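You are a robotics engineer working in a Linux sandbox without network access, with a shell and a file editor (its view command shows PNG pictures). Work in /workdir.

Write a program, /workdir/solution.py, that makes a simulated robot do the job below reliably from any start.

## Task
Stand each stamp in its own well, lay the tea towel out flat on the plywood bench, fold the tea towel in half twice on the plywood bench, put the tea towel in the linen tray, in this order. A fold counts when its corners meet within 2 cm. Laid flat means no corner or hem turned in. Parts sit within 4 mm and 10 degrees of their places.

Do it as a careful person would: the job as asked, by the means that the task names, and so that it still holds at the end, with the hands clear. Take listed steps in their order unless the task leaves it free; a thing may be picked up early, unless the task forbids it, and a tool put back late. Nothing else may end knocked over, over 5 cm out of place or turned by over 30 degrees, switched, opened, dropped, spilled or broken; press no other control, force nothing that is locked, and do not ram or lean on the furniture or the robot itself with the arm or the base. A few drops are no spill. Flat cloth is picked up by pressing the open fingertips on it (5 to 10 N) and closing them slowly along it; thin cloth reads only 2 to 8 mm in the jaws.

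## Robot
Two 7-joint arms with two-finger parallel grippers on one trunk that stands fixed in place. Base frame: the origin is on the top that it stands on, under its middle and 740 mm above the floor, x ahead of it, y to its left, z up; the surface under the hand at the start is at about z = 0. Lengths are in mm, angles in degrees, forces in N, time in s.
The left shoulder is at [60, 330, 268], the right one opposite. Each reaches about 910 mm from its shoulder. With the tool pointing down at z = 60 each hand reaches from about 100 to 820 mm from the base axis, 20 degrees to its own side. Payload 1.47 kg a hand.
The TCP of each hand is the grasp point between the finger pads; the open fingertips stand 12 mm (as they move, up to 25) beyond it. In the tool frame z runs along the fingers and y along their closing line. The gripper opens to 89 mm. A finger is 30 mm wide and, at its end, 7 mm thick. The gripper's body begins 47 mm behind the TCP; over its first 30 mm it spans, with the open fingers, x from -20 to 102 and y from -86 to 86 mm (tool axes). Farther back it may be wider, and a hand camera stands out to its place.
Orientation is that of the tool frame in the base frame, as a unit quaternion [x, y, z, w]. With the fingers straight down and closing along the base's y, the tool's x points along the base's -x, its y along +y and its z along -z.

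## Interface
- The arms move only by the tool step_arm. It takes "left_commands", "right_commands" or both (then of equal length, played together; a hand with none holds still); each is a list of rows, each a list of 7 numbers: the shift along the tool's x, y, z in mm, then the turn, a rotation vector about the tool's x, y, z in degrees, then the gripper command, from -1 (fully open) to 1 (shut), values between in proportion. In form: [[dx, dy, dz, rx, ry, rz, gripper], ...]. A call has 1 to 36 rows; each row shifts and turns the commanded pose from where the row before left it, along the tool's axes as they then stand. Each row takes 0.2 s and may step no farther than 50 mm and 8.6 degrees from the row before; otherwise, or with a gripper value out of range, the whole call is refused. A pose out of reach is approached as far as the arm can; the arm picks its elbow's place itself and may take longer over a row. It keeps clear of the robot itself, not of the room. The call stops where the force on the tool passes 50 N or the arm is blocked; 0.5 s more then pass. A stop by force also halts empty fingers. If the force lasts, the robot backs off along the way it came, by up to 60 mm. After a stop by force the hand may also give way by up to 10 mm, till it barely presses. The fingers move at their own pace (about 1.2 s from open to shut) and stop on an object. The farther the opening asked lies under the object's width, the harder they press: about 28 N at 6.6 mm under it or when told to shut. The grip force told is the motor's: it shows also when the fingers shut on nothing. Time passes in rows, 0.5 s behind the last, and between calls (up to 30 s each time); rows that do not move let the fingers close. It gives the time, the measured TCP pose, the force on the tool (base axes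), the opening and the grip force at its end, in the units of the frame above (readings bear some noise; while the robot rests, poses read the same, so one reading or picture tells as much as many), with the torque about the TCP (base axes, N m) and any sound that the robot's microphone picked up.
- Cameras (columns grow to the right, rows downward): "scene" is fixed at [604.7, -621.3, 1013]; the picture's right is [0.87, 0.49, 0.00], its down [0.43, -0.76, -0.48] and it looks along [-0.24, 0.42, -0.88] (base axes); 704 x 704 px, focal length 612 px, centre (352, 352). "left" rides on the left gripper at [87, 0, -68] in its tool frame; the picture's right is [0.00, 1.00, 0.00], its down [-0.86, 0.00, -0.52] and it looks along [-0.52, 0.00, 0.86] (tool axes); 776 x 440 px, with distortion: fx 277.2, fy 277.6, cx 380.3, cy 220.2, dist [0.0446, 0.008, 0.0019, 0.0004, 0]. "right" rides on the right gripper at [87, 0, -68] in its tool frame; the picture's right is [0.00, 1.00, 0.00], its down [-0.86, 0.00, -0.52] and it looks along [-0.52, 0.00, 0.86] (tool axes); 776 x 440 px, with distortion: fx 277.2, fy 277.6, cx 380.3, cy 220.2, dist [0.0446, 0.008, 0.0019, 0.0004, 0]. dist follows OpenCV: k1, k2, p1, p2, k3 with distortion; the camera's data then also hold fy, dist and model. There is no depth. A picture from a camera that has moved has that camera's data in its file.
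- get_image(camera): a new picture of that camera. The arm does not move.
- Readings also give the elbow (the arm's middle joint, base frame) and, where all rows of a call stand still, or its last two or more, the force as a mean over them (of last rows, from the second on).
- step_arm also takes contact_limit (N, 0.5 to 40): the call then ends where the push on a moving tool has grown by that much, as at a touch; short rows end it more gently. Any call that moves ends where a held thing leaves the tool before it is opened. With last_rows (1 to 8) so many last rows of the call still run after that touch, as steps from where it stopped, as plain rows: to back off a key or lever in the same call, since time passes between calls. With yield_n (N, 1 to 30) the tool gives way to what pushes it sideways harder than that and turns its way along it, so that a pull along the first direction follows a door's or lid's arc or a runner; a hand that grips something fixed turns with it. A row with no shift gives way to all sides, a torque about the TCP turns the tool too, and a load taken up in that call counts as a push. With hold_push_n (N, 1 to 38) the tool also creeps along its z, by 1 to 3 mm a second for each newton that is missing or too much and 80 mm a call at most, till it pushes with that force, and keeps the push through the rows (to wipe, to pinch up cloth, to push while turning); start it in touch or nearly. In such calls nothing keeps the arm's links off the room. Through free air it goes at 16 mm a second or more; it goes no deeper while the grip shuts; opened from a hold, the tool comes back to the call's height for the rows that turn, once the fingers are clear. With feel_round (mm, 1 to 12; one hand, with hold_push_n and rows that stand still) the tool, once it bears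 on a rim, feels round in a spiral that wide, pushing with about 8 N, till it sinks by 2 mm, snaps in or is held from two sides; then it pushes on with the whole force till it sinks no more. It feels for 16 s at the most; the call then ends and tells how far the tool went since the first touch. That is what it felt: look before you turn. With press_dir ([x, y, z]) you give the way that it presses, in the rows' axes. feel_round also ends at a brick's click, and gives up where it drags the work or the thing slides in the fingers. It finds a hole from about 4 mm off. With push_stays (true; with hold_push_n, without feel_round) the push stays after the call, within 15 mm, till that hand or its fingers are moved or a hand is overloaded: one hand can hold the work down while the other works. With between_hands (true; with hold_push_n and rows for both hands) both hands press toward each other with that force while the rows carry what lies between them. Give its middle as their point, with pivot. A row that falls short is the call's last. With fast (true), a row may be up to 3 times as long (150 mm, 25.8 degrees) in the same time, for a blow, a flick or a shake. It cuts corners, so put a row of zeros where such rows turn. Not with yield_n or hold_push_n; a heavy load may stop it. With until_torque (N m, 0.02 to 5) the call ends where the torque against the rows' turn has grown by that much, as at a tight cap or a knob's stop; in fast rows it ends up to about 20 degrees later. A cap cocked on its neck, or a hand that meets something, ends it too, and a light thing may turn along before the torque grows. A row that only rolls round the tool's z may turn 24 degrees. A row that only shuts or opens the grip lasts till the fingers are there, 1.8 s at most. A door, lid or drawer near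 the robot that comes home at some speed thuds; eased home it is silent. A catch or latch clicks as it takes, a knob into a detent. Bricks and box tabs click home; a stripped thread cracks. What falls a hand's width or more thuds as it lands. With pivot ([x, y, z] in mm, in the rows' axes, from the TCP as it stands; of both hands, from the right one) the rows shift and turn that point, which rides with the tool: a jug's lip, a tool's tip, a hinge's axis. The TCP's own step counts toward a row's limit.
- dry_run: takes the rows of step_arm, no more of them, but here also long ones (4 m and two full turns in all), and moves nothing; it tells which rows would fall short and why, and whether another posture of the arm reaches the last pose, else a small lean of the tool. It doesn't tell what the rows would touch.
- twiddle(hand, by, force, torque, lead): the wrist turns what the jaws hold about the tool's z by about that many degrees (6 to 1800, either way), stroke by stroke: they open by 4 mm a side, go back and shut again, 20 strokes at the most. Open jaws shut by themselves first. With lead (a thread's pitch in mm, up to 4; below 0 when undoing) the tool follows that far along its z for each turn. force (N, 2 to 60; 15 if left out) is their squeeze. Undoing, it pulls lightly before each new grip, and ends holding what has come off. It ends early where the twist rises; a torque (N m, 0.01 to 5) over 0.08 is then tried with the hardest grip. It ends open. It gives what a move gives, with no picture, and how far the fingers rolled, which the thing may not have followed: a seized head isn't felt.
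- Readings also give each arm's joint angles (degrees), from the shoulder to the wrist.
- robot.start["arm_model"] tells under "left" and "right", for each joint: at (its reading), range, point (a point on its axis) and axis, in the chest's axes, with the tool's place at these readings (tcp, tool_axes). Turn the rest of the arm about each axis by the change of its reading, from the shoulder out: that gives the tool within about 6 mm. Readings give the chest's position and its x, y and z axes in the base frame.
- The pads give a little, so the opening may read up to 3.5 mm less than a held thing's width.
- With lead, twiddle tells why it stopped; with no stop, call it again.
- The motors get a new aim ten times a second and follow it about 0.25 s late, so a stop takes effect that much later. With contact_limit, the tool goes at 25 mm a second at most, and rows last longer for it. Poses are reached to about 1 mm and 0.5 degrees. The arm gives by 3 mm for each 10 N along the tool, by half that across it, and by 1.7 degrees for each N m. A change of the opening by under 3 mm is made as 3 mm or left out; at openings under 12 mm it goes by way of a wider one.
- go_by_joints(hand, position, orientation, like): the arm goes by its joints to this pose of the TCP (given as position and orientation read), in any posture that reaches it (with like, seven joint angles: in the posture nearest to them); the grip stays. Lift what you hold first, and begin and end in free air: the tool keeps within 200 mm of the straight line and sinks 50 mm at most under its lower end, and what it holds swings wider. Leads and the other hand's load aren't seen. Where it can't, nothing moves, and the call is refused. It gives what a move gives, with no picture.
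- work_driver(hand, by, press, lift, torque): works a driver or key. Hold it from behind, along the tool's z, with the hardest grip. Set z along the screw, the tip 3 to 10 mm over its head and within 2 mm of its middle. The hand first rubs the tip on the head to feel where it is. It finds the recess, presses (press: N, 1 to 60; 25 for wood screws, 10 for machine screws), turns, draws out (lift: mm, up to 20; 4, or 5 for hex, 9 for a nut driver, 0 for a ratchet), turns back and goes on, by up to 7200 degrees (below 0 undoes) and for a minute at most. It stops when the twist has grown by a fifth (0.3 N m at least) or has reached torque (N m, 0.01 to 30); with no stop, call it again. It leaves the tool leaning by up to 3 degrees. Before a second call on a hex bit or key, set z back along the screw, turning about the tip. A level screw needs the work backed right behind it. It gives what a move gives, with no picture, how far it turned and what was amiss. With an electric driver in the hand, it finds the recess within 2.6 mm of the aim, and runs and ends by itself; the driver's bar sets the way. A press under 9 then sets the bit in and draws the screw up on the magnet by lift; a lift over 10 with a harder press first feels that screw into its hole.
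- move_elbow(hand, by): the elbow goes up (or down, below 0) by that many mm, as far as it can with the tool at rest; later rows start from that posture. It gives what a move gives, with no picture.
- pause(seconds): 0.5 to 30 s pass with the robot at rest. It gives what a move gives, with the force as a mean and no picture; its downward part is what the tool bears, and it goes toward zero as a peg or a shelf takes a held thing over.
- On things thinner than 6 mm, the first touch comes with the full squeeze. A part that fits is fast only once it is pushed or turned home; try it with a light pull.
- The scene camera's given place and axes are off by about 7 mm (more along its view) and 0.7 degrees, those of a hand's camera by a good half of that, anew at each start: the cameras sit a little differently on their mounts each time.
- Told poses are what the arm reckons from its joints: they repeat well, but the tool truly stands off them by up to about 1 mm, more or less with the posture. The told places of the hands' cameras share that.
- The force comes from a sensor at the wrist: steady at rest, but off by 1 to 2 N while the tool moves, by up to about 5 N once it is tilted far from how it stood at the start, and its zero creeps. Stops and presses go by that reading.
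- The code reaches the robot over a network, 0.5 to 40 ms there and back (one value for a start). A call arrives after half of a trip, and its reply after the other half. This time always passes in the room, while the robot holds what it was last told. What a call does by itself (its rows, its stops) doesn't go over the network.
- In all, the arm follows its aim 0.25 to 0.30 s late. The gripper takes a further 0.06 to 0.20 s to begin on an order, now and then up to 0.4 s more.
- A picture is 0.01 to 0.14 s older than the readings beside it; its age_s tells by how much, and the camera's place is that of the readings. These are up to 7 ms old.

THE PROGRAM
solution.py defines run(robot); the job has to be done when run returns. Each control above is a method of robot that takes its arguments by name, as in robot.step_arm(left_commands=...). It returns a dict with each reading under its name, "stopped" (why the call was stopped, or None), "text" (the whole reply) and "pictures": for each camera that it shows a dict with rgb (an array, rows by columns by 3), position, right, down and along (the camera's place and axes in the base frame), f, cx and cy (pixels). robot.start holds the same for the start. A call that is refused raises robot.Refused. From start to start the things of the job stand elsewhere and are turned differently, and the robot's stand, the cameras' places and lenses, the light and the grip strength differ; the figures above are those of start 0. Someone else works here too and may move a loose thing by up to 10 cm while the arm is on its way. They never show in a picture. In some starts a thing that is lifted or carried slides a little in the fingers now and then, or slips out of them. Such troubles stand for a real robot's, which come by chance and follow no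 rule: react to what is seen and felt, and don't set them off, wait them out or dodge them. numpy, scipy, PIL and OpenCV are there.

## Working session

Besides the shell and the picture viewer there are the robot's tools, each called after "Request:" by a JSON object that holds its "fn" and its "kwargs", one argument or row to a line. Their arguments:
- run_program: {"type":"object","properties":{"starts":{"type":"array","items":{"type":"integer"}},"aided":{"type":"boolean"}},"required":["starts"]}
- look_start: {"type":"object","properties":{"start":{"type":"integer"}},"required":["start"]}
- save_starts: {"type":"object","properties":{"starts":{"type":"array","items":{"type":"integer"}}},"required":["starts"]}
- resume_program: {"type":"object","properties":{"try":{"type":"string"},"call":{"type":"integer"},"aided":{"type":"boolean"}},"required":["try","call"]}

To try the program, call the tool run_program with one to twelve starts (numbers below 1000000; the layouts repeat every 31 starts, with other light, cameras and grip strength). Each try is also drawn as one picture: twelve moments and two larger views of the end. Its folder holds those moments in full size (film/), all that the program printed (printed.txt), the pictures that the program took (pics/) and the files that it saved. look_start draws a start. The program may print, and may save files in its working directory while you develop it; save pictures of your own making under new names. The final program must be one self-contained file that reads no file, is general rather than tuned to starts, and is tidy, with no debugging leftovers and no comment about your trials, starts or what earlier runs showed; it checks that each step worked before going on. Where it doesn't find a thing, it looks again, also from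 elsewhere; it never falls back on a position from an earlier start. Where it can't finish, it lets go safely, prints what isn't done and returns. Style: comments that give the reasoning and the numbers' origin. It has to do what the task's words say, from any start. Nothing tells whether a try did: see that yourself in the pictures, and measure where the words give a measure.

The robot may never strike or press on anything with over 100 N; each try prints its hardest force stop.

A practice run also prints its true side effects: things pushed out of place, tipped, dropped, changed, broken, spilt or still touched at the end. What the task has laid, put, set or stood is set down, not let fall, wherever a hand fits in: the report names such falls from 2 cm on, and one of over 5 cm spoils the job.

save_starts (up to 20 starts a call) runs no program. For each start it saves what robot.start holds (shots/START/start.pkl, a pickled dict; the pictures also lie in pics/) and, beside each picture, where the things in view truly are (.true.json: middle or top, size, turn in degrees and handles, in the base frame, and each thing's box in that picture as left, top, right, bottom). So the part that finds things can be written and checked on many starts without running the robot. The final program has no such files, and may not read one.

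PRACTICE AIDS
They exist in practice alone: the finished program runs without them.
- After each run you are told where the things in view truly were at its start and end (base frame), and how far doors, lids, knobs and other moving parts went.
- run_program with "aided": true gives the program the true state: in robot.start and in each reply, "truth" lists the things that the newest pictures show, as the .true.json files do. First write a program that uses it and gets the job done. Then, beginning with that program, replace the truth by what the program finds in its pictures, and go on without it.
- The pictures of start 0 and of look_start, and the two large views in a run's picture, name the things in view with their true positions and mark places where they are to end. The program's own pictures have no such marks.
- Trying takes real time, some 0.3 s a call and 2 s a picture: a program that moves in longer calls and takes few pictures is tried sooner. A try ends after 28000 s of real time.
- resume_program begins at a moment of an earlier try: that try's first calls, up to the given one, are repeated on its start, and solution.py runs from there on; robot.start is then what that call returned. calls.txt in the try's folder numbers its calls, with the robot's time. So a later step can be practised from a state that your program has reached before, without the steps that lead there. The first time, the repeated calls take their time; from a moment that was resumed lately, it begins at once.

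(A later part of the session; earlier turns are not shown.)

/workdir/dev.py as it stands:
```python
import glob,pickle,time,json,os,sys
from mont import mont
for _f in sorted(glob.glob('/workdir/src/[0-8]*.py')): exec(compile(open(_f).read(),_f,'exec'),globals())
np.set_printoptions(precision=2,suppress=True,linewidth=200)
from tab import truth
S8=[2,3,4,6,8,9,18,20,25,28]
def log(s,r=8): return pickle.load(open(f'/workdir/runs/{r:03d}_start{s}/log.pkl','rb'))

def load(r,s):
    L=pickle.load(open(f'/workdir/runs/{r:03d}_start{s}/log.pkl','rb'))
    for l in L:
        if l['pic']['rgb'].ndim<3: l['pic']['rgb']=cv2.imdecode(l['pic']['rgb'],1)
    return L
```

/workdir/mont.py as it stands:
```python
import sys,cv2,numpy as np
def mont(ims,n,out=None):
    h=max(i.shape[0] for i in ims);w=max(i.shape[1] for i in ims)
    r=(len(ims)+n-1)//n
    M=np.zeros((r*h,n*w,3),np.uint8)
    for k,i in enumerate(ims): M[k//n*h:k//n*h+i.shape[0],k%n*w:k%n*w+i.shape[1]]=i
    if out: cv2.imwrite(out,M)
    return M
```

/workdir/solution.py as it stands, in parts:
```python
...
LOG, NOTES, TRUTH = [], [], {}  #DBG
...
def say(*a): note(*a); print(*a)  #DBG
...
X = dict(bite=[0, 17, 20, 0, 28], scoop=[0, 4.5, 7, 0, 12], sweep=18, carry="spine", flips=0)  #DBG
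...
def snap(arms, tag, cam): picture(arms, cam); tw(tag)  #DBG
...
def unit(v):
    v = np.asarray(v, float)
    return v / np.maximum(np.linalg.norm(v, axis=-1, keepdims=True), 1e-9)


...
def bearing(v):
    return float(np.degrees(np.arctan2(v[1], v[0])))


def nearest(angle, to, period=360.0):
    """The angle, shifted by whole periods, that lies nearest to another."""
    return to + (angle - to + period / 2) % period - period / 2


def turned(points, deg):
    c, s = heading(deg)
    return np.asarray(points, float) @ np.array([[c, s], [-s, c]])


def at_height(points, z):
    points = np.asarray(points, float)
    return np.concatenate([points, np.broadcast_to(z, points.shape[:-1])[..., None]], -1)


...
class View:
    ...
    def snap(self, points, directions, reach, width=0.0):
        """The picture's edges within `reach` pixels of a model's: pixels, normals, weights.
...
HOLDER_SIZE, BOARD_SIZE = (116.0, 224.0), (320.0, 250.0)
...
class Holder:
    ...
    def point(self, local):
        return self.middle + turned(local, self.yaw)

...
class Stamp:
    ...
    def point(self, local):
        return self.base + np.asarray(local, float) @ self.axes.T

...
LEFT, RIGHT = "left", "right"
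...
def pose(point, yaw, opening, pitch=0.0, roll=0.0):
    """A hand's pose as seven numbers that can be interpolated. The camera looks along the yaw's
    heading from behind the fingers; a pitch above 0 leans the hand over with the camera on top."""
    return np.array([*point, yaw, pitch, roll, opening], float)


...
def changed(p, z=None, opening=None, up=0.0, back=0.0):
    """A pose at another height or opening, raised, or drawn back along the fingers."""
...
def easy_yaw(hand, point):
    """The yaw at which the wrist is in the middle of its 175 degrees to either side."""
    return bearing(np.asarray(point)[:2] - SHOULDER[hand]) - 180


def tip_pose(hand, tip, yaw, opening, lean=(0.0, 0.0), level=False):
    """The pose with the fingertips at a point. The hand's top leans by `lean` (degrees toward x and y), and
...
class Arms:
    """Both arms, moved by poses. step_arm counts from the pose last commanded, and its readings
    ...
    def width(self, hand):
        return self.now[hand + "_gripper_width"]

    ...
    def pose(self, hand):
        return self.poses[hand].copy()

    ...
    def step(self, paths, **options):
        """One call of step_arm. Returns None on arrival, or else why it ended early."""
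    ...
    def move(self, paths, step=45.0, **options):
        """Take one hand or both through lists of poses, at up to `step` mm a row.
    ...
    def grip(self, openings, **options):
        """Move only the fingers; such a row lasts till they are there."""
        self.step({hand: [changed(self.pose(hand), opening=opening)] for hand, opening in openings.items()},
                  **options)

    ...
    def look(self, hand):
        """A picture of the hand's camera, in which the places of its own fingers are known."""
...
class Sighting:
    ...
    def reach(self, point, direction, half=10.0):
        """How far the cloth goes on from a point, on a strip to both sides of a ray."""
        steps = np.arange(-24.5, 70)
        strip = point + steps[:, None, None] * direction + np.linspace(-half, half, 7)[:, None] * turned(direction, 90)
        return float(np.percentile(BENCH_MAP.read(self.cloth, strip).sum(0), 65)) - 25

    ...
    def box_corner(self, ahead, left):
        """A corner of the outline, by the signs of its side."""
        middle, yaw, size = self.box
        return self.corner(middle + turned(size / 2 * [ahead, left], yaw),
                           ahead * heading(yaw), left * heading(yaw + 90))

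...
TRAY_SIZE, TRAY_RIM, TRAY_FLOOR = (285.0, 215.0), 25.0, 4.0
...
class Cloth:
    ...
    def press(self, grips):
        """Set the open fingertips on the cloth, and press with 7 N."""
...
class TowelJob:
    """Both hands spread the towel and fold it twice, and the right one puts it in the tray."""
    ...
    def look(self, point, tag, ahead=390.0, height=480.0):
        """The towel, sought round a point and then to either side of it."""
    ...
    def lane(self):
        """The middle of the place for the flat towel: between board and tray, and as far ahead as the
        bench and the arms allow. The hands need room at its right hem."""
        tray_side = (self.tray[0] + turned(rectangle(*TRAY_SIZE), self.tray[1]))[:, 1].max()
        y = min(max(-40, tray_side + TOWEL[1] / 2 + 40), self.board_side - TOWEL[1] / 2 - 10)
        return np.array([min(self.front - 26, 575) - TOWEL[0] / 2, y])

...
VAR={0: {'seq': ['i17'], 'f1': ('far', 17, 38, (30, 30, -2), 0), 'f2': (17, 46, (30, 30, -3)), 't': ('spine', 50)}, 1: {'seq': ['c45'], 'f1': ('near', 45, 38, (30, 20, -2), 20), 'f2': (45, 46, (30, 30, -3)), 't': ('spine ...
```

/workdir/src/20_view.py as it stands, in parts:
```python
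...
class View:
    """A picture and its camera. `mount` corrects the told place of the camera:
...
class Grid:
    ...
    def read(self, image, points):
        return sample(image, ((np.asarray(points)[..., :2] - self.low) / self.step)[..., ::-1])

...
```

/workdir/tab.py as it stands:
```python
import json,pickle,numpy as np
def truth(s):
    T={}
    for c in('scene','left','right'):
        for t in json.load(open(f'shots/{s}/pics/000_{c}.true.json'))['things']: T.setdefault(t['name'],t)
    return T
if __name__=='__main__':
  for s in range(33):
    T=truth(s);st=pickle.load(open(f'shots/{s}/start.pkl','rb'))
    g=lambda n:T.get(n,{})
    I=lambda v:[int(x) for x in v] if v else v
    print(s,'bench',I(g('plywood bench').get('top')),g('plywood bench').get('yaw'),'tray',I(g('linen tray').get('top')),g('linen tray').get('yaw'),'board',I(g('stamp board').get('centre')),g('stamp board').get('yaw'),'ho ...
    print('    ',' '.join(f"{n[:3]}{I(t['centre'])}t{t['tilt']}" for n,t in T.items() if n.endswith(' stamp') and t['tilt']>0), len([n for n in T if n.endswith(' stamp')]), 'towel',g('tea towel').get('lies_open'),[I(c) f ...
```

View /workdir/v/a.jpg

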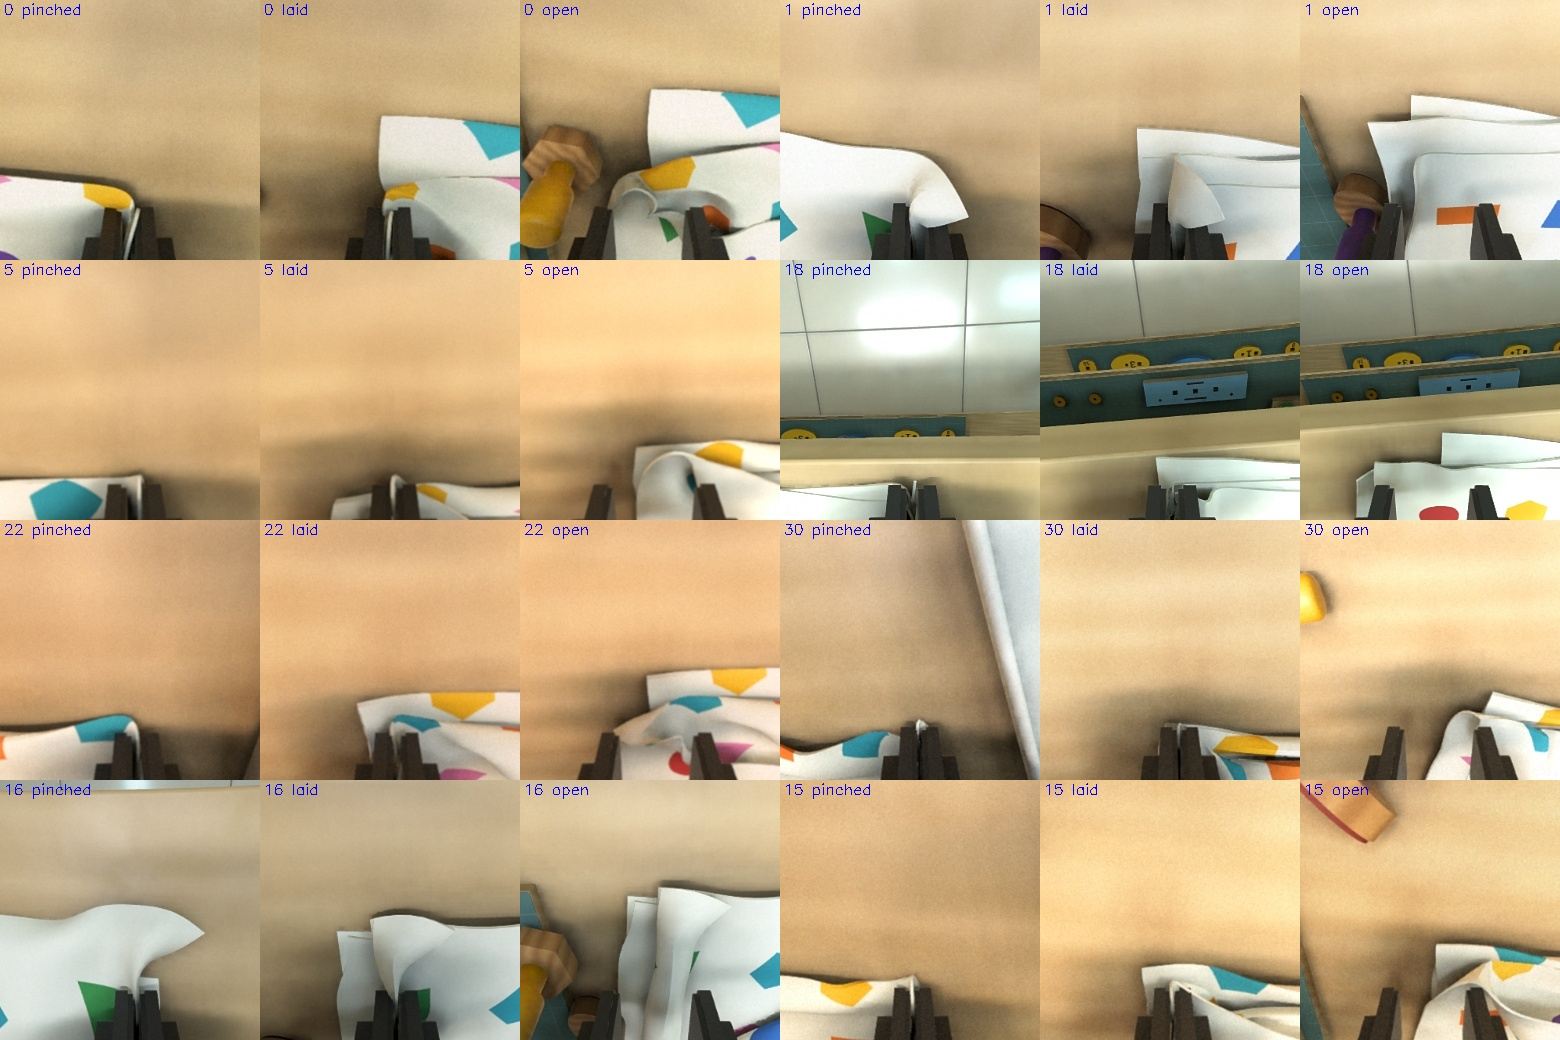

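```bash
cd /workdir; for s in 1 18 16 0 22 15 30; do echo "== $s"; awk '/EXP seen/{buf=""} {buf=buf"\n"$0} /EXP F2 /{print buf; exit}' runs/016_start$s/notes.txt | grep -E "TRUTH|EXP (grip|laid|aim)" | cut -c1-170;  done
```

```text
== 1
== 18
EXP grip F1near17 [2.1, 1.6]
  TRUTH pinched (0.99, 24.0, [[508, -233, 1], [95, -187, 24], [107, 116, 14], [521, 75, 2]])
EXP aim [[528.5852203392105, 82.38517229251792], [517.2857977876066, -229.61756067921044]]
EXP laid [2.1, 1.6] [[508, 67, 6], [498, -212, 6]]
  TRUTH laid (0.51, 19.0, [[519, -232, 1], [502, -225, 17], [513, 85, 15], [519, 76, 1]])
  TRUTH open (0.52, 17.0, [[548, -235, 1], [536, -228, 5], [552, 83, 2], [548, 76, 1]])
  TRUTH F1 (0.52, 17.0, [[548, -235, 1], [536, -228, 5], [552, 83, 2], [548, 76, 1]])
  TRUTH F1 (0.52, 17.0, [[548, -235, 1], [536, -228, 5], [552, 83, 2], [548, 76, 1]])
EXP grip F2_17 [4.4, 4.8]
  TRUTH pinched (0.48, 23.0, [[547, -215, 1], [537, -216, 3], [559, 69, 0], [549, 67, 1]])
EXP laid [4.4, 2.8] [[535, 57, 12], [354, 74, 12]]
  TRUTH laid (0.23, 35.0, [[547, 54, 9], [538, 55, 13], [554, 62, 1], [544, 60, 0]])
  TRUTH open (0.28, 32.0, [[541, 116, 11], [532, 126, 14], [549, 81, 1], [539, 79, 1]])
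  TRUTH F2 (0.28, 32.0, [[541, 116, 11], [532, 126, 14], [549, 81, 1], [539, 79, 1]])
== 16
EXP grip F1near17 [2.1, 1.5]
  TRUTH pinched (0.96, 21.0, [[564, 70, 10], [158, 47, 21], [133, -237, 7], [553, -239, 1]])
EXP aim [[578.7670737105803, 74.35653023971517], [568.7751754947103, -240.5430301164543]]
EXP laid [2.1, 1.5] [[558, 53, 6], [549, -221, 6]]
  TRUTH laid (0.49, 25.0, [[583, 69, 2], [565, 59, 23], [534, -226, 6], [554, -240, 1]])
  TRUTH open (0.51, 33.0, [[613, 70, 4], [611, 65, 8], [570, -220, 33], [582, -240, 1]])
  TRUTH F1 (0.51, 32.0, [[613, 70, 4], [611, 65, 8], [594, -226, 32], [582, -240, 1]])
EXP grip F2_45 [2.7, 4.8]
  TRUTH pinched (0.48, 17.0, [[607, 68, 4], [605, 63, 7], [605, -237, 7], [583, -220, 1]])
EXP laid [2.7, 4.8] [[568, 48, 11], [406, 54, 12]]
  TRUTH laid (0.25, 32.0, [[607, 70, 1], [606, 66, 3], [612, 27, 10], [436, -51, 14]])
  TRUTH open (0.25, 33.0, [[609, 91, 2], [608, 88, 4], [611, 49, 18], [433, -23, 14]])
  TRUTH F2 (0.25, 33.0, [[609, 91, 2], [608, 88, 4], [611, 49, 18], [433, -23, 14]])
== 0
EXP grip F1far17 [10.4, 2.3]
  TRUTH pinched (0.98, 16.0, [[541, -231, 2], [145, -200, 16], [146, 112, 9], [555, 76, 9]])
  TRUTH dragged (0.97, 18.0, [[679, -244, 4], [281, -209, 16], [285, 102, 9], [694, 65, 11]])
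EXP laid [10.4, 2.3] [[304, 84, 5], [300, -194, 6]]
  TRUTH laid (0.51, 21.0, [[300, -212, 5], [283, -212, 14], [276, 102, 10], [308, 97, 11]])
  TRUTH open (0.51, 19.0, [[263, -209, 19], [262, -210, 5], [258, 103, 9], [271, 99, 17]])
  TRUTH F1 (0.51, 19.0, [[263, -209, 19], [262, -210, 5], [258, 103, 9], [271, 99, 17]])
EXP grip F2_17 [5.6, 2.9]
  TRUTH pinched (0.47, 28.0, [[258, -193, 4], [270, -198, 1], [278, 95, 10], [289, 86, 17]])
EXP laid [3.2, 2.9] [[444, 88, 11], [268, 75, 11]]
  TRUTH laid (0.25, 38.0, [[254, 75, 9], [406, -55, 29], [277, 92, 1], [284, 86, 3]])
  TRUTH open (0.29, 29.0, [[250, 116, 11], [412, -34, 26], [276, 106, 3], [281, 100, 4]])
  TRUTH F2 (0.29, 29.0, [[250, 116, 11], [412, -34, 26], [276, 106, 3], [281, 100, 4]])
== 22
EXP grip F1far17 [2.4, 2.4]
  TRUTH pinched (0.96, 17.0, [[175, 104, 1], [580, 47, 1], [550, -261, 1], [154, -200, 14]])
  TRUTH dragged (0.96, 17.0, [[290, 91, 1], [695, 33, 2], [664, -278, 3], [268, -213, 14]])
EXP laid [2.4, 2.4] [[308, 77, 6], [288, -204, 6]]
  TRUTH laid (0.49, 19.0, [[273, 92, 1], [309, 88, 4], [288, -222, 4], [269, -216, 8]])
  TRUTH open (0.51, 19.0, [[257, 96, 1], [275, 91, 18], [249, -218, 16], [251, -213, 1]])
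  TRUTH F1 (0.51, 19.0, [[257, 96, 1], [275, 91, 18], [249, -218, 16], [251, -213, 1]])
  TRUTH F1 (0.51, 19.0, [[257, 96, 1], [275, 91, 18], [249, -218, 16], [251, -213, 1]])
EXP grip F2_45 [4.1, 2.4]
  TRUTH pinched (0.48, 26.0, [[262, 88, 1], [281, 78, 18], [272, -212, 12], [254, -207, 6]])
EXP laid [3.6, 2.4] [[455, 59, 12], [302, 68, 11]]
  TRUTH laid (0.26, 34.0, [[262, 90, 1], [273, 81, 13], [282, 55, 24], [394, -99, 9]])
  TRUTH open (0.28, 32.0, [[261, 110, 1], [271, 102, 12], [285, 119, 13], [392, -81, 7]])
  TRUTH F2 (0.28, 32.0, [[261, 110, 1], [271, 102, 12], [285, 119, 13], [392, -81, 7]])
== 15
EXP grip F1far17 [2.0, 2.4]
  TRUTH pinched (0.96, 24.0, [[163, -278, 16], [556, -253, 1], [556, 38, 23], [156, 28, 12]])
  TRUTH dragged (0.97, 25.0, [[285, -271, 16], [681, -249, 2], [681, 44, 24], [279, 34, 12]])
EXP laid [2.0, 2.4] [[299, 20, 5], [304, -256, 6]]
  TRUTH laid (0.5, 27.0, [[268, -271, 16], [306, -269, 4], [299, 24, 26], [278, 34, 9]])
  TRUTH open (0.51, 20.0, [[243, -271, 10], [279, -269, 18], [258, 30, 10], [262, 34, 4]])
  TRUTH F1 (0.51, 20.0, [[243, -271, 10], [279, -269, 18], [258, 30, 10], [262, 34, 4]])
EXP grip F2_32 [2.0, 3.6]
  TRUTH pinched (0.49, 20.0, [[249, -273, 1], [271, -259, 20], [261, 27, 9], [266, 31, 3]])
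EXP laid [2.0, 2.0] [[452, 27, 11], [282, 17, 11]]
  TRUTH laid (0.28, 44.0, [[392, -164, 7], [275, 12, 25], [255, 29, 4], [263, 35, 1]])
  TRUTH open (0.29, 42.0, [[388, -146, 8], [275, 70, 7], [255, 51, 4], [264, 57, 1]])
  TRUTH F2 (0.29, 43.0, [[391, -135, 1], [303, 94, 5], [256, 51, 5], [264, 57, 2]])
  TRUTH F2 (0.29, 43.0, [[391, -135, 1], [303, 94, 5], [256, 51, 5], [264, 57, 2]])
== 30
EXP grip F1far45 [2.3, 2.3]
  TRUTH pinched (0.96, 17.0, [[561, 32, 8], [152, 68, 12], [116, -239, 1], [516, -261, 3]])
  TRUTH dragged (0.95, 18.0, [[714, 22, 9], [307, 59, 12], [267, -248, 1], [667, -275, 5]])
EXP laid [2.3, 2.3] [[321, 14, 5], [292, -206, 6]]
  TRUTH laid (0.51, 21.0, [[331, 53, 13], [312, 60, 13], [255, -245, 1], [290, -245, 9]])
  TRUTH open (0.51, 30.0, [[300, 53, 30], [289, 61, 9], [248, -247, 1], [278, -242, 18]])
  TRUTH F1 (0.51, 30.0, [[300, 53, 30], [289, 61, 9], [248, -247, 1], [278, -242, 18]])
  TRUTH F1 (0.51, 30.0, [[300, 53, 30], [289, 61, 9], [248, -247, 1], [278, -242, 18]])
EXP grip F2_17 [2.0, 2.6]
  TRUTH pinched (0.47, 23.0, [[267, 42, 12], [287, 47, 5], [261, -229, 16], [296, -234, 18]])
EXP laid [2.0, 2.3] [[477, 15, 11], [297, 30, 10]]
  TRUTH laid (0.25, 31.0, [[268, 52, 6], [289, 54, 5], [287, 28, 19], [319, 23, 28]])
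  TRUTH open (0.27, 28.0, [[272, 76, 4], [294, 77, 3], [284, 73, 9], [325, 83, 10]])
  TRUTH F2 (0.27, 28.0, [[272, 76, 4], [294, 77, 3], [284, 73, 9], [325, 83, 10]])
```

```bash
cd /workdir; ls runs/016_start0 runs/016_start0/film | head -40; head -5 runs/016_start0/calls.txt; grep -n "" runs/016_start0/calls.txt | sed -n 88,100p | cut -c1-200; cat x2/ident.py; cat bx.sh build.sh
```

```text
runs/016_start0:
calls.txt
film
film.png
log.pkl
notes.txt
pics
printed.txt
solution.py

runs/016_start0/film:
00_0s.png
01_26s.png
02_50s.png
03_68s.png
04_91s.png
05_113s.png
06_135s.png
07_160s.png
08_189s.png
09_225s.png
10_265s.png
11_293s.png
1 6.6 s step_arm
2 9.6 s step_arm
3 9.7 s get_image
4 16.8 s step_arm
5 16.9 s get_image
88:88 195.0 s step_arm
89:89 195.0 s get_image
90:90 198.9 s step_arm
91:91 201.0 s step_arm
92:92 201.0 s get_image
93:93 204.4 s step_arm
94:94 205.8 s move_elbow
95:95 212.4 s step_arm
96:96 216.2 s step_arm
97:97 217.8 s step_arm
98:98 219.5 s step_arm
99:99 225.1 s step_arm
100:100 225.1 s get_image

IDENT={0: [426, 453, 258, 387, -61, 292], 1: [438, 468, 263, 461, 24, 302], 2: [414, 504, 306, 462, -14, 278], 3: [401, 231, 294, 362, -149, 312], 4: [373, 274, 341, 382, -84, 337], 5: [465, 357, 257, 458, -70, 255], 6: [399, 350, 266, 506, -73, 270], 7: [414, 207, 261, 421, -192, 295], 8: [383, 260, 347, 501, -54, 346], 9: [402, 228, 314, 385, -74, 348], 10: [422, 190, 302, 365, -141, 378], 11: [335, 203, 374, 384, -78, 294], 12: [363, 286, 331, 459, -60, 259], 13: [404, 326, 305, 380, -95, 299], 14: [351, 343, 345, 387, -60, 292], 15: [394, 242, 324, 460, -51, 351], 16: [402, 230, 328, 378, -103, 298], 17: [417, 201, 295, 360, -154, 319], 18: [360, 510, 358, 463, 18, 354], 19: [439, 304, 263, 461, -34, 271], 20: [390, 298, 293, 389, -46, 299], 21: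 [380, 263, 341, 373, -122, 326], 22: [413, 368, 267, 463, 3, 258], 23: [349, 179, 346, 369, -131, 306], 24: [445, 295, 259, 380, -93, 321], 25: [356, 163, 351, 374, -117, 312], 26: [471, 399, 263, 489, -91, 324], 27: [427, 477, 278, 462, -35, 343], 28: [376, 270, 320, 318, -38, 400], 29: [466, 385, 258, 461, -39, 252], 30: [444, 296, 277, 462, -27, 330]}
def ident(robot): return min(IDENT,key=lambda s:np.abs(np.array(IDENT[s])-(list(robot.start['left_position'])+list(robot.start['right_position']))).sum())
#!/bin/sh
# bx.sh 'VAR dict'
cd /workdir; (cat src/*.py x2/ident.py; echo "VAR=$1") > solution.py; python3 -m py_compile solution.py
#!/bin/sh
# build.sh [final]
cd /workdir
if [ "$1" = final ]; then cat src/*.py | python3 -c "
import sys
out=[];dedent=None
for l in sys.stdin.read().split('\n'):
    if l.endswith('#DBG'): continue
    out.append(l)
print('\n'.join(out).rstrip())" > solution.py
else cat src/*.py > solution.py; fi
python3 -m py_compile solution.py && wc -l solution.py
```

```bash
cd /workdir; cat > ctx.py <<'E'
# ctx.py: context for resumed experiments
from dev import *
import re
def context(r,s,tag,which=-1):
    L=load(r,s);l=[l for l in L if l.get('tag')==tag][which];N=open(f'/workdir/runs/{r:03d}_start{s}/notes.txt').read()
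    T=truth(s%31);names=list(T)
    b=[t for n,t in T.items() if 'board' in n or 'mat' in n];h=[t for n,t in T.items() if 'holder' in n or 'rack' in n]
    return l,T,names
if __name__=='__main__':
    for s in (0,1,18,22):
        l,T,names=context(16,s,'F1');print(s,l['call'],l['now']['time'],l['mount'])
    for n,t in T.items(): print(n,{k:v for k,v in t.items() if k not in('box',)})
E
python ctx.py; grep -n "board\b" src/60_stamps.py src/30_holder.py | head; grep -n "def box" -A5 src/30_holder.py; grep -n "self.box" src/30_holder.py; grep -m3 -E "^tray|board" runs/016_start0/notes.txt
```

```text
0 92 201.0 [ 0.84  1.89  1.64 -0.41 -0.   -0.38]
1 78 184.2 [-3.31  3.48  0.78 -0.24  0.16 -0.07]
18 79 183.9 [-1.74 -4.2   5.92 -0.14  0.59 -0.22]
22 120 255.3 [-2.76  1.37  0.99  0.28  0.27 -0.16]
round stamp {'name': 'round stamp', 'centre': [581.0, 445.0, 35.0], 'size': [30.0, 30.0, 52.0], 'yaw': 90.0, 'tilt': 0, 'foot_top_z': [9.0, 61.0]}
square stamp {'name': 'square stamp', 'centre': [516.0, 307.0, 35.0], 'size': [26.0, 26.0, 52.0], 'yaw': -120.0, 'tilt': 0, 'foot_top_z': [9.0, 61.0]}
triangle stamp {'name': 'triangle stamp', 'centre': [576.0, 385.0, 35.0], 'size': [36.0, 32.0, 52.0], 'yaw': 90.0, 'tilt': 0, 'foot_top_z': [9.0, 61.0]}
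hexagon stamp {'name': 'hexagon stamp', 'centre': [581.0, 265.0, 35.0], 'size': [34.0, 29.0, 52.0], 'yaw': 90.0, 'tilt': 0, 'foot_top_z': [9.0, 61.0]}
oblong stamp {'name': 'oblong stamp', 'centre': [484.0, 420.0, 35.0], 'size': [18.0, 38.0, 52.0], 'yaw': 46.0, 'tilt': 0, 'foot_top_z': [9.0, 61.0]}
oval stamp {'name': 'oval stamp', 'centre': [545.0, 204.0, 11.0], 'size': [24.0, 40.0, 52.0], 'yaw': -47.0, 'tilt': 95, 'foot_top_z': [-4.0, 26.0]}
diamond stamp {'name': 'diamond stamp', 'centre': [589.0, 200.0, 26.0], 'size': [26.0, 44.0, 52.0], 'yaw': -133.0, 'tilt': 0, 'foot_top_z': [0.0, 52.0]}
pentagon stamp {'name': 'pentagon stamp', 'centre': [508.0, 543.0, 11.0], 'size': [32.0, 31.0, 52.0], 'yaw': 2.0, 'tilt': 98, 'foot_top_z': [-15.0, 36.0]}
tea towel {'name': 'tea towel', 'centre': [377.0, -24.0, 10.0], 'corners': [[553.0, -79.0, 9.0], [471.0, 88.0, 4.0], [220.0, 53.0, 15.0], [254.0, -131.0, 3.0]], 'top_z': 45.0, 'own_corners': [[529.0, -21.0, 1.0], [486.0, 59.0, 30.0], [228.0, 20.0, 1.0], [261.0, -89.0, 1.0]], 'lies_open': 0.42}
linen tray {'name': 'linen tray', 'top': [410.0, -373.0, 4.0], 'size': [204.0, 274.0], 'yaw': 80.0}
stamp holder {'name': 'stamp holder', 'centre': [386.0, 355.0, 18.0], 'size': [224.0, 116.0, 18.0], 'yaw': 90.0, 'tilt': 0, 'foot_top_z': [9.0, 27.0]}
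stamp board {'name': 'stamp board', 'centre': [456.0, 355.0, 5.0], 'size': [250.0, 320.0, 9.0], 'yaw': 90.0, 'tilt': 0, 'foot_top_z': [0.0, 9.0]}
src/60_stamps.py:11:def handle_candidates(views, k, board):
src/60_stamps.py:13:    grid = Grid(board[0] - 400, board[0] + 400, 4.0)
src/60_stamps.py:20:    # The towel's print has the same colours, so places near the board come first.
src/60_stamps.py:21:    best = np.max(layers, 0) / (1 + np.maximum(box_distance(grid.xy, board), 0) / 100)
src/60_stamps.py:34:        self.arms, self.holder, self.board, self.stamps = arms, None, None, {}
src/60_stamps.py:61:                self.board = self.holder.point([BOARD_AHEAD, 0]), self.holder.yaw, BOARD_SIZE
src/60_stamps.py:66:    def on_board(self, ahead, left):
src/60_stamps.py:67:        return self.board[0] + turned([ahead, left], self.board[1])
src/60_stamps.py:71:        board, holder = (box_distance(point, box) for box in (self.board, self.holder.box))
src/60_stamps.py:72:        return ([0.0] * int(board > -45) + [BOARD_TOP] * int(board < 45 and holder > -45)
24:        self.box = self.middle, self.yaw, HOLDER_SIZE
tray (array([ 384., -428.]), 21, (285.0, 215.0)) 0.9122732877731323 [-2. -2.]
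```

```bash
cd /workdir; cat > mkr.py <<'E'
# build a solution.py for resumed experiments
import subprocess,py_compile,re
from dev import *
def ctx(r,s,tag,which=-1,back=1):
    L=load(r,s);l=[l for l in L if l.get('tag')==tag][which];T=truth(s%31)
    m=[x['mount'] for x in L if 'mount' in x][0]
    N=open(f'/workdir/runs/{r:03d}_start{s}/notes.txt').read()
    front=float(re.findall(r'EXP seen.*\] ([\d.]+)',N)[0]);tr=T['linen tray']
    print(f'{r:03d}_start{s} call',l['call']-back)
    return l['now']['time'],dict(s=s,mount=m.tolist(),board=T['stamp board']['centre'][:2],holder=T['stamp holder']['centre'][:2],tray=(tr['top'][:2],nearest(tr['yaw']-90,0,180)),front=front)
PRE='''
def job(robot):
    arms=Arms(robot);t=min(CTX,key=lambda t:abs(t-robot.start['time']));c=CTX[t];X.update(c);X.update(VAR.get(c['s'],{}))
    arms.mount[LEFT]=np.array(c['mount'])
    T=TowelJob(arms,[(np.array(c['board']),0.0,BOARD_SIZE),(np.array(c['holder']),0.0,HOLDER_SIZE)]);T.tray=(np.array(c['tray'][0]),c['tray'][1],TRAY_SIZE);T.front=c['front']
    experiment(T)
'''
def mkr(exp,C,V={}):
    open('/workdir/solution.py','w').write(subprocess.getoutput(f'cat /workdir/src/*.py {exp}')+PRE+'\nCTX=%r\nVAR=%r\n'%(dict(C),V));py_compile.compile('/workdir/solution.py',doraise=True)
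E
cat > x2/r1.py <<'E'
G=dict(A=dict(w=46,tail=-4,h=3.5),B=dict(w=46,tail=8),C=dict(w=46,tail=18),D=dict(w=60,tail=8),E=dict(w=40,tail=-4,h=5.5),F=dict(w=46,tail=8,f=14))
def pinch(T,hand,p,o,v):
    A=T.arms;w=v['w'];h=v.get('h',0);f=v.get('f',7);yaw=nearest(bearing(o)+90,easy_yaw(hand,p),180);mid=at_height(p-o*(v['tail']+w/2),0.0)
    g=lambda k:tip_pose(hand,mid,yaw,k,np.degrees(np.arcsin(h/(max(k,8)+7)))*o,level=True)
    T.cloth.press({hand:g(w)})
    if f!=7: A.step({hand:[A.pose(hand)]*3},hold_push_n=f)
    if h:
        dz=A.pose(hand)[2]-g(w)[2]
        A.step({hand:[changed(g(k),up=dz) for k in [*np.linspace(w,0,10)[1:],0,0]]},hold_push_n=f)
    else: A.grip({hand:0.0},hold_push_n=f)
def experiment(T):
    A=T.arms;point=T.lane()
    for place,name in zip(('rc','lc','rm','lm','o1','o2'),X['order']):
        try:
            seen=T.look(point,"F1",520,420);point=seen.box[0]
            c=np.array(TRUTH['tea towel']['own_corners']);a=1 if c[:,0].mean()>point[0] else -1
            side=1 if place[0]=='l' else -1
            if place[0]=='o':
                l,r=seen.box_corner(a,1),seen.box_corner(a,-1);k=.33 if place=='o1' else .67;p=l+(r-l)*k;o=turned(unit(l-r),-90*a);hand=LEFT if place=='o1' else RIGHT
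            else:
                q,s=seen.box_corner(a,side),seen.box_corner(-a,side);d=unit(s-q);p=q+d*(20 if place[1]=='c' else 110);o=turned(d,-90*a*side);hand=LEFT if side>0 else RIGHT
            p=p+o*(seen.reach(p-20*o,o,12)-20)
            pinch(T,hand,p,o,G[name]);w=A.width(hand);snap(A,"pinched",hand);low=A.pose(hand)
            A.move({hand:[changed(low,up=50)]},12.0);snap(A,"lifted %s %s %.1f"%(place,name,w),hand)
            c=np.array(TRUTH['tea towel']['own_corners']);c=c[np.argsort(np.linalg.norm(c[:,:2]-p,axis=1))[:2]]
            say("EXP",place,name,w,A.width(hand),c[:,2] if place[1]=='c' else '')
            A.move({hand:[changed(low,up=3)]},12.0);A.grip({hand:46.0});A.move({hand:[changed(A.pose(hand),up=40)]},15.0)
        except Trouble as e: say("EXP trouble",place,str(e)[:60])
    T.look(point,"F1",520,420)
E
python - <<'E'
from mkr import *
mkr('x2/r1.py',[ctx(16,s,'F1') for s in (0,1,18,22)],{0:dict(order='ABCDEF'),1:dict(order='BADCFE'),18:dict(order='CDEFAB'),22:dict(order='DEFABC')})
E
```

```text
016_start0 call 91
016_start1 call 77
016_start18 call 78
016_start22 call 119
```

Request:
{"fn": "resume_program", "kwargs": {
  "try": "016_start0",
  "call": 91,
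  "aided": true
}}

```text
start 0: the program ran to its end; ended at 370 s after 93 calls; force stops 0; side effects: none; picture: runs/017_start0/film.png
truly, at the start (base frame, mm): round stamp middle [555.0, 492.0, 13.0], turned -3.0 degrees; square stamp middle [431.0, 268.0, 35.0], turned 16.0 degrees; triangle stamp middle [526.0, 335.0, 35.0], turned 90.0 degrees; hexagon stamp middle [458.0, 161.0, 26.0], turned 83.0 degrees; oblong stamp middle [484.0, 322.0, 35.0], turned 167.0 degrees; oval stamp middle [491.0, 250.0, 35.0], turned -142.0 degrees; diamond stamp middle [548.0, 260.0, 35.0], turned 2.0 degrees; pentagon stamp middle [474.0, 449.0, 26.0], turned -82.0 degrees; tea towel middle [419.0, -66.0, 10.0], its own corners [[573.0, -75.0, 1.0], [534.0, 15.0, 29.0], [273.0, -16.0, 1.0], [298.0, -122.0, 1.0]], 41% lying open; plywood bench top [186.0, -40.0, 0.0], turned 90.0 degrees; linen tray top [386.0, -426.0, 4.0], turned 111.0 degrees; stamp board middle [406.0, 305.0, 5.0], turned 90.0 degrees; stamp holder middle [336.0, 305.0, 18.0], turned 90.0 degrees
truly, at the end (base frame, mm): round stamp middle [555.0, 492.0, 13.0], turned -3.0 degrees; square stamp middle [431.0, 268.0, 35.0], turned 16.0 degrees; triangle stamp middle [526.0, 335.0, 35.0], turned 90.0 degrees; hexagon stamp middle [458.0, 161.0, 26.0], turned 83.0 degrees; oblong stamp middle [484.0, 322.0, 35.0], turned 167.0 degrees; oval stamp middle [491.0, 250.0, 35.0], turned -142.0 degrees; diamond stamp middle [548.0, 260.0, 35.0], turned 2.0 degrees; pentagon stamp middle [474.0, 449.0, 26.0], turned -82.0 degrees; tea towel middle [333.0, -47.0, 5.0], its own corners [[225.0, -162.0, 1.0], [242.0, -195.0, 3.0], [238.0, 107.0, 8.0], [214.0, 77.0, 2.0]], 47%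 lying open; plywood bench top [186.0, -40.0, 0.0], turned 90.0 degrees; linen tray top [386.0, -426.0, 4.0], turned 111.0 degrees; linen tray middle [386.0, -426.0, 13.0], turned 111.0 degrees
EXP rc A 2.3 2.3 [12. 51.]
EXP lc B 10.1 9.5 [31. 54.]
EXP rm C 3.6 3.6 
EXP lm D 4.0 3.6 
EXP o1 E 3.2 2.0 
EXP o2 F 3.2 2.9
```

Request:
{"fn": "resume_program", "kwargs": {
  "try": "016_start18",
  "call": 78,
  "aided": true
}}

```text
start 18: the program ran to its end; ended at 356 s after 94 calls; force stops 0; side effects: none; picture: runs/018_start18/film.png
truly, at the start (base frame, mm): round stamp middle [497.0, 478.0, 35.0], turned -24.0 degrees; square stamp middle [417.0, 257.0, 35.0], turned -81.0 degrees; triangle stamp middle [476.0, 385.0, 35.0], turned 90.0 degrees; hexagon stamp middle [497.0, 199.0, 26.0], turned 132.0 degrees; oblong stamp middle [406.0, 374.0, 35.0], turned 170.0 degrees; oval stamp middle [397.0, 210.0, 26.0], turned 91.0 degrees; diamond stamp middle [476.0, 287.0, 35.0], turned -119.0 degrees; pentagon stamp middle [409.0, 447.0, 35.0], turned 90.0 degrees; tea towel middle [305.0, -7.0, 13.0], its own corners [[455.0, -4.0, 1.0], [418.0, 79.0, 29.0], [155.0, 42.0, 1.0], [188.0, -67.0, 1.0]], 40% lying open; plywood bench top [136.0, 10.0, 0.0], turned 90.0 degrees; linen tray top [315.0, -377.0, 4.0], turned 101.0 degrees; stamp holder middle [286.0, 355.0, 18.0], turned 90.0 degrees; stamp board middle [356.0, 355.0, 5.0], turned 90.0 degrees
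truly, at the end (base frame, mm): round stamp middle [497.0, 478.0, 35.0], turned -24.0 degrees; square stamp middle [417.0, 257.0, 35.0], turned -81.0 degrees; triangle stamp middle [476.0, 385.0, 35.0], turned 90.0 degrees; hexagon stamp middle [497.0, 199.0, 26.0], turned 132.0 degrees; oblong stamp middle [406.0, 374.0, 35.0], turned 170.0 degrees; oval stamp middle [397.0, 210.0, 26.0], turned 91.0 degrees; diamond stamp middle [476.0, 287.0, 35.0], turned -119.0 degrees; pentagon stamp middle [409.0, 447.0, 35.0], turned 90.0 degrees; tea towel middle [487.0, -49.0, 4.0], its own corners [[583.0, -172.0, -26.0], [587.0, -170.0, -17.0], [588.0, 70.0, -33.0], [578.0, 85.0, -21.0]], 45% lying open; plywood bench top [136.0, 10.0, 0.0], turned 90.0 degrees; linen tray top [315.0, -377.0, 4.0], turned 101.0 degrees; linen tray middle [315.0, -377.0, 13.0], turned 101.0 degrees
EXP rc C 2.8 2.8 [ 1. 33.]
EXP lc D 3.7 3.7 [29. 56.]
EXP rm E 1.2 1.2 
EXP lm F 3.9 3.9 
EXP o1 A 2.3 2.3 
EXP o2 B 3.9 3.9
```

```bash
ls /workdir/runs | tail -4
```

```text
016_start5
016_start7
017_start0
018_start18
```

```bash
cd /workdir; cat > v2.py <<'E'
from dev import *
ims=[]
for r,s in [(17,0),(18,18)]:
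    for l in load(r,s):
        if l['tag']=='F1': continue
        im=np.ascontiguousarray(l['pic']['rgb'][...,::-1])[60:320,250:510].copy()
        cv2.putText(im,f"{s} {l.get('tag')}",(3,14),0,.5,(255,0,0));ims.append(im)
mont(ims,6,'v/a.jpg')
E
python v2.py; grep -E "EXP|TRUTH" runs/017_start0/notes.txt | head -10;  grep -E "EXP|TRUTH" runs/018_start18/notes.txt | head -10
```

```text
  TRUTH F1 (0.51, 19.0, [[263, -209, 19], [262, -210, 5], [258, 103, 9], [271, 99, 17]])
  TRUTH pinched (0.51, 19.0, [[255, -194, 3], [268, -198, 1], [256, 101, 8], [264, 88, 19]])
  TRUTH lifted rc A 2.3 (0.5, 66.0, [[255, -194, 51], [268, -206, 12], [255, 101, 6], [255, 79, 19]])
EXP rc A 2.3 2.3 [12. 51.]
  TRUTH F1 (0.51, 19.0, [[257, -229, 3], [266, -222, 6], [248, 91, 6], [250, 69, 19]])
  TRUTH pinched (0.5, 19.0, [[247, -222, 2], [255, -208, 6], [251, 72, 1], [245, 58, 8]])
  TRUTH lifted lc B 10.1 (0.49, 65.0, [[243, -215, 2], [251, -201, 6], [248, 66, 31], [245, 60, 54]])
EXP lc B 10.1 9.5 [31. 54.]
  TRUTH F1 (0.51, 18.0, [[243, -215, 2], [251, -201, 6], [248, 96, 14], [235, 75, 3]])
  TRUTH F1 (0.51, 18.0, [[243, -215, 2], [251, -201, 6], [248, 96, 14], [235, 75, 3]])
  TRUTH F1 (0.52, 17.0, [[548, -235, 1], [536, -228, 5], [552, 83, 2], [548, 76, 1]])
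  TRUTH F1 (0.52, 17.0, [[548, -235, 1], [536, -228, 5], [552, 83, 2], [548, 76, 1]])
  TRUTH pinched (0.5, 18.0, [[553, -216, 1], [540, -208, 2], [563, 69, 1], [555, 65, 1]])
  TRUTH lifted rc C 2.8 (0.5, 64.0, [[551, -236, 1], [538, -195, 33], [565, 66, 0], [556, 65, 1]])
EXP rc C 2.8 2.8 [ 1. 33.]
  TRUTH F1 (0.51, 18.0, [[551, -241, 1], [541, -220, 4], [565, 66, 0], [556, 65, 1]])
  TRUTH pinched (0.48, 21.0, [[569, -223, -5], [561, -203, 2], [562, 27, 11], [555, 53, 2]])
  TRUTH lifted lc D 3.7 (0.47, 67.0, [[574, -212, -9], [568, -192, 1], [560, 29, 56], [568, 44, 29]])
EXP lc D 3.7 3.7 [29. 56.]
  TRUTH F1 (0.49, 22.0, [[573, -212, -10], [567, -193, 1], [574, 56, 3], [569, 65, 2]])
```

View /workdir/v/a.jpg

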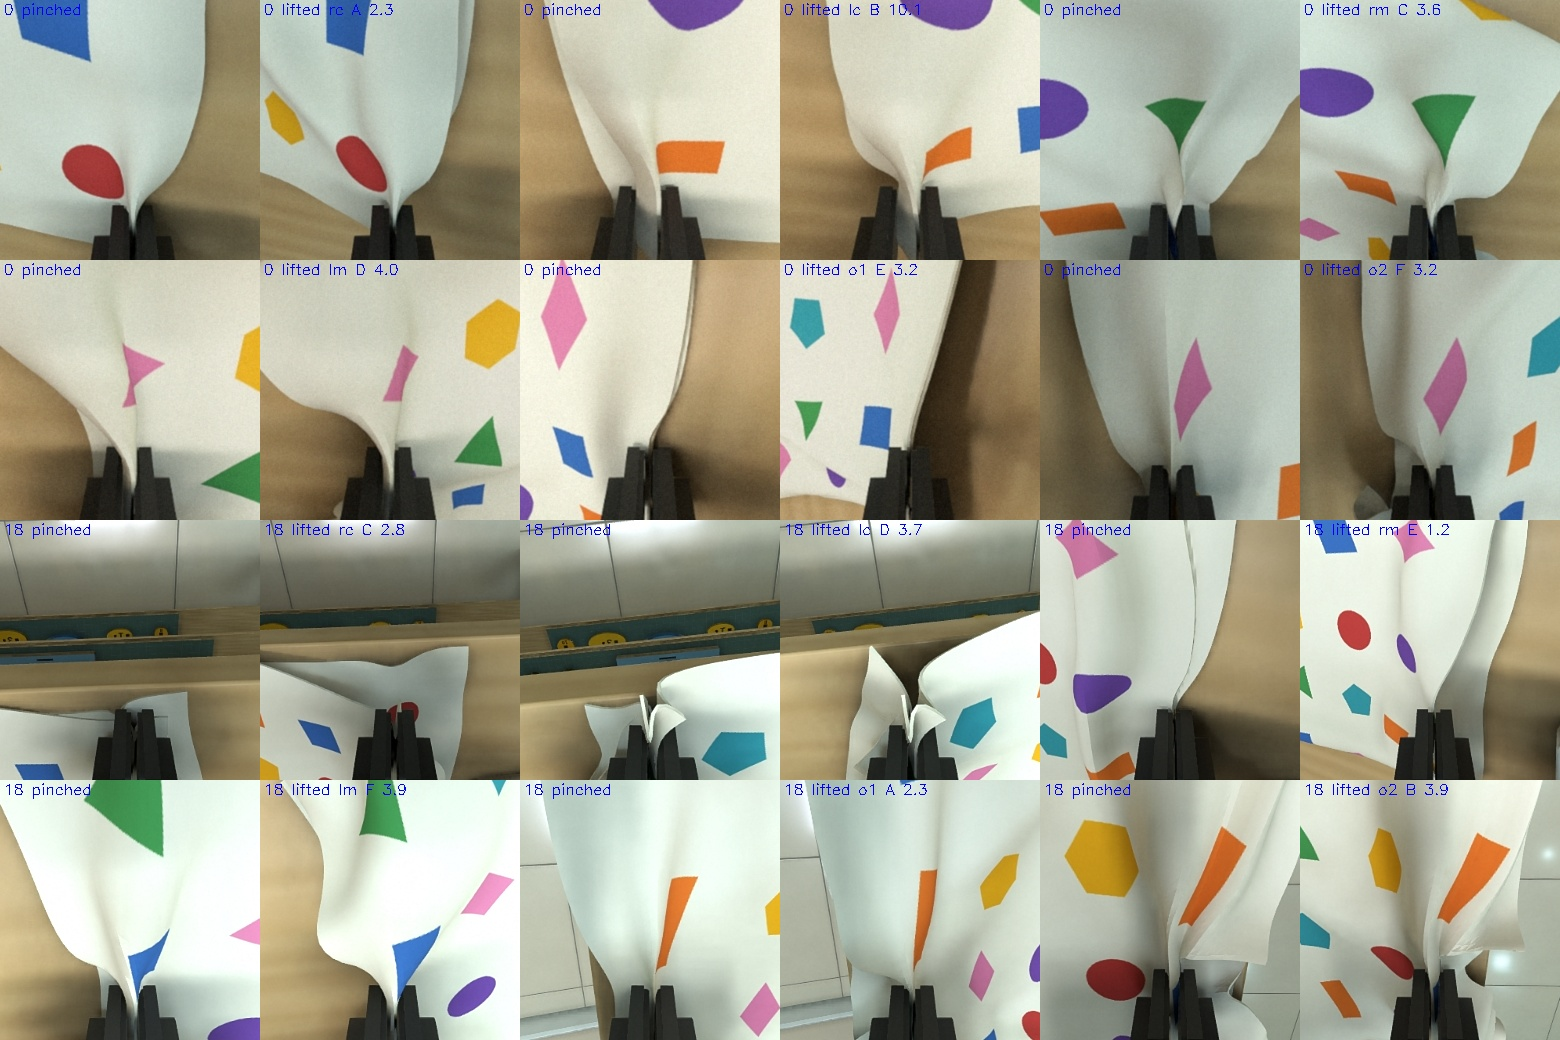

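```bash
cd /workdir; for s in 7 17 1; do echo "== $s"; grep -B7 -A1 "EXP trouble" runs/016_start$s/notes.txt | cut -c1-330; done; python - <<'E'
from dev import *
ims=[]
for s in (30,0,22,16,18,5):
    l=[l for l in load(16,s) if l.get('tag')=='hang'][0];v=View(l['pic'],np.zeros(6))
    p=np.array(l['now']['right_position'])-[0,0,90];q=np.int32(v.pixel(p)) if hasattr(v,'pixel') else None
    if q is None:
        P=l['pic'];d=p-np.array(P['position']);q=np.int32([P['cx']+P['f']*(d@P['right'])/(d@P['along']),P['cy']+P['f']*(d@P['down'])/(d@P['along'])])
    im=np.pad(l['pic']['rgb'][...,::-1],((120,120),(120,120),(0,0)))[q[1]:q[1]+240,q[0]:q[0]+240];ims.append(cv2.resize(im,(400,400)))
mont(ims,3,'v/a.jpg')
E
```

```text
== 7
EXP seen 1.1 (1.0, [428, 428, 310, 310, 540, 517]) (-1, 177) [ 364. -149.] 657.0
     t 194.1 #83 l[400.0, 220.0, 299.8, -240.0, -0.0, 0.1] w88.9 F[0.2, -0.1, -0.1] E[6, 381, 556] 
     elbow right -68 [-32.9, -372.8, 547.0] [-28.9, -341.0, 552.0] [-0.1 -0.4 -1.4 -0.1 -0.1  0.1  0. ] 195.2
     t 200.6 #85 r[148.3, -246.2, 58.2, -272.2, 37.0, -3.1] w38.1 F[1.0, 0.6, 0.0] E[-65, -337, 537] 
     t 203.6 #86 l[204.8, -36.8, 116.2, -271.0, 0.3, 0.2] w37.6 F[1.1, 1.1, 1.1] E[66, 300, 564] 
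     short time: 203.6 left_position: [204.8, -36.8, 116.2] left_orientation: [-0.701, 0.713, -0.001, -0.003] left_force: [1.1, 1.1, 1.1] left_torque: [-0.21, 0.11, 0.08] left_gripper_width: 37.6 left_gripper_fo
     t 204.3 #87 l[205.0, -36.8, 116.3, -271.0, 0.3, 0.2] w37.6 F[0.8, 1.0, 0.6] E[65, 301, 563] 
EXP trouble the left arm fell short
     pic 23 scene
== 17
EXP F1 [222 338] [26, 17, 306, 307, 308, 306]
     t 259.2 #113 l[400.0, 220.1, 299.9, -240.1, 0.0, 0.0] w88.8 F[-0.2, -0.1, -0.2] E[-1, 368, 556] 
     elbow right -94 [-35.0, -398.9, 541.1] [-34.0, -373.1, 547.1] [ 0.   0.8 -0.2 -0.1 -0.1  0.1  0. ] 260.2
     t 266.8 #115 r[295.9, -296.5, 55.0, 1.5, 3.0, 4.5] w46.3 F[-0.3, 0.6, -0.1] E[0, -526, 484] 
     t 271.0 #116 l[448.2, -291.1, 81.1, -179.2, 13.6, -0.0] w45.6 F[-0.5, 0.0, -0.1] E[194, 83, 365] 
     short time: 271.0 left_position: [448.2, -291.1, 81.1] left_orientation: [0.993, 0.007, 0.118, -0.001] left_force: [-0.5, 0.0, -0.1] left_torque: [0.02, -0.06, 0.0] left_gripper_width: 45.6 left_gripper_for
     t 271.9 #117 l[447.7, -291.7, 84.1, -179.6, 13.6, -0.3] w45.6 F[-0.5, -0.1, -0.1] E[195, 83, 364] 
EXP trouble the left arm fell short
     pic 28 scene
== 1
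     t 220.8 #92 l[568.4, 176.7, 62.5, -185.0, -8.2, 0.8] w30.4 F[0.1, -0.3, -0.9] E[236, 256, 497] r[411.5, 183.7, 61.9, -5.6, -4.4, 18.4] w30.0 F[0.4, 0.1, 0.3] E[157, -154, 488] 
     pic 21 left
  TRUTH open (0.27, 50.0, [[613, 184, 1], [601, 184, 3], [606, 203, 10], [584, 185, 20]])
     t 224.2 #94 l[399.9, 220.0, 299.5, -240.0, -0.0, 0.0] w88.8 F[0.1, 0.0, 0.1] E[3, 380, 555] 
     t 225.4 #95 r[411.3, 185.4, 80.5, -5.5, -2.3, 10.0] w30.0 F[0.3, 0.0, 0.5] E[153, -147, 484] 
     short time: 225.4 left_position: [400.0, 219.9, 297.8] left_orientation: [0.866, -0.5, -0.001, 0.0] left_force: [0.0, 0.0, -0.2] left_torque: [0.0, -0.01, 0.0] left_gripper_width: 88.8 left_gripper_force: 0
     t 226.4 #96 r[413.5, 187.0, 84.5, -5.7, -2.2, 10.6] w30.0 F[0.4, 0.1, 0.8] E[153, -149, 485] 
EXP trouble the right arm fell short
     pic 22 scene
```

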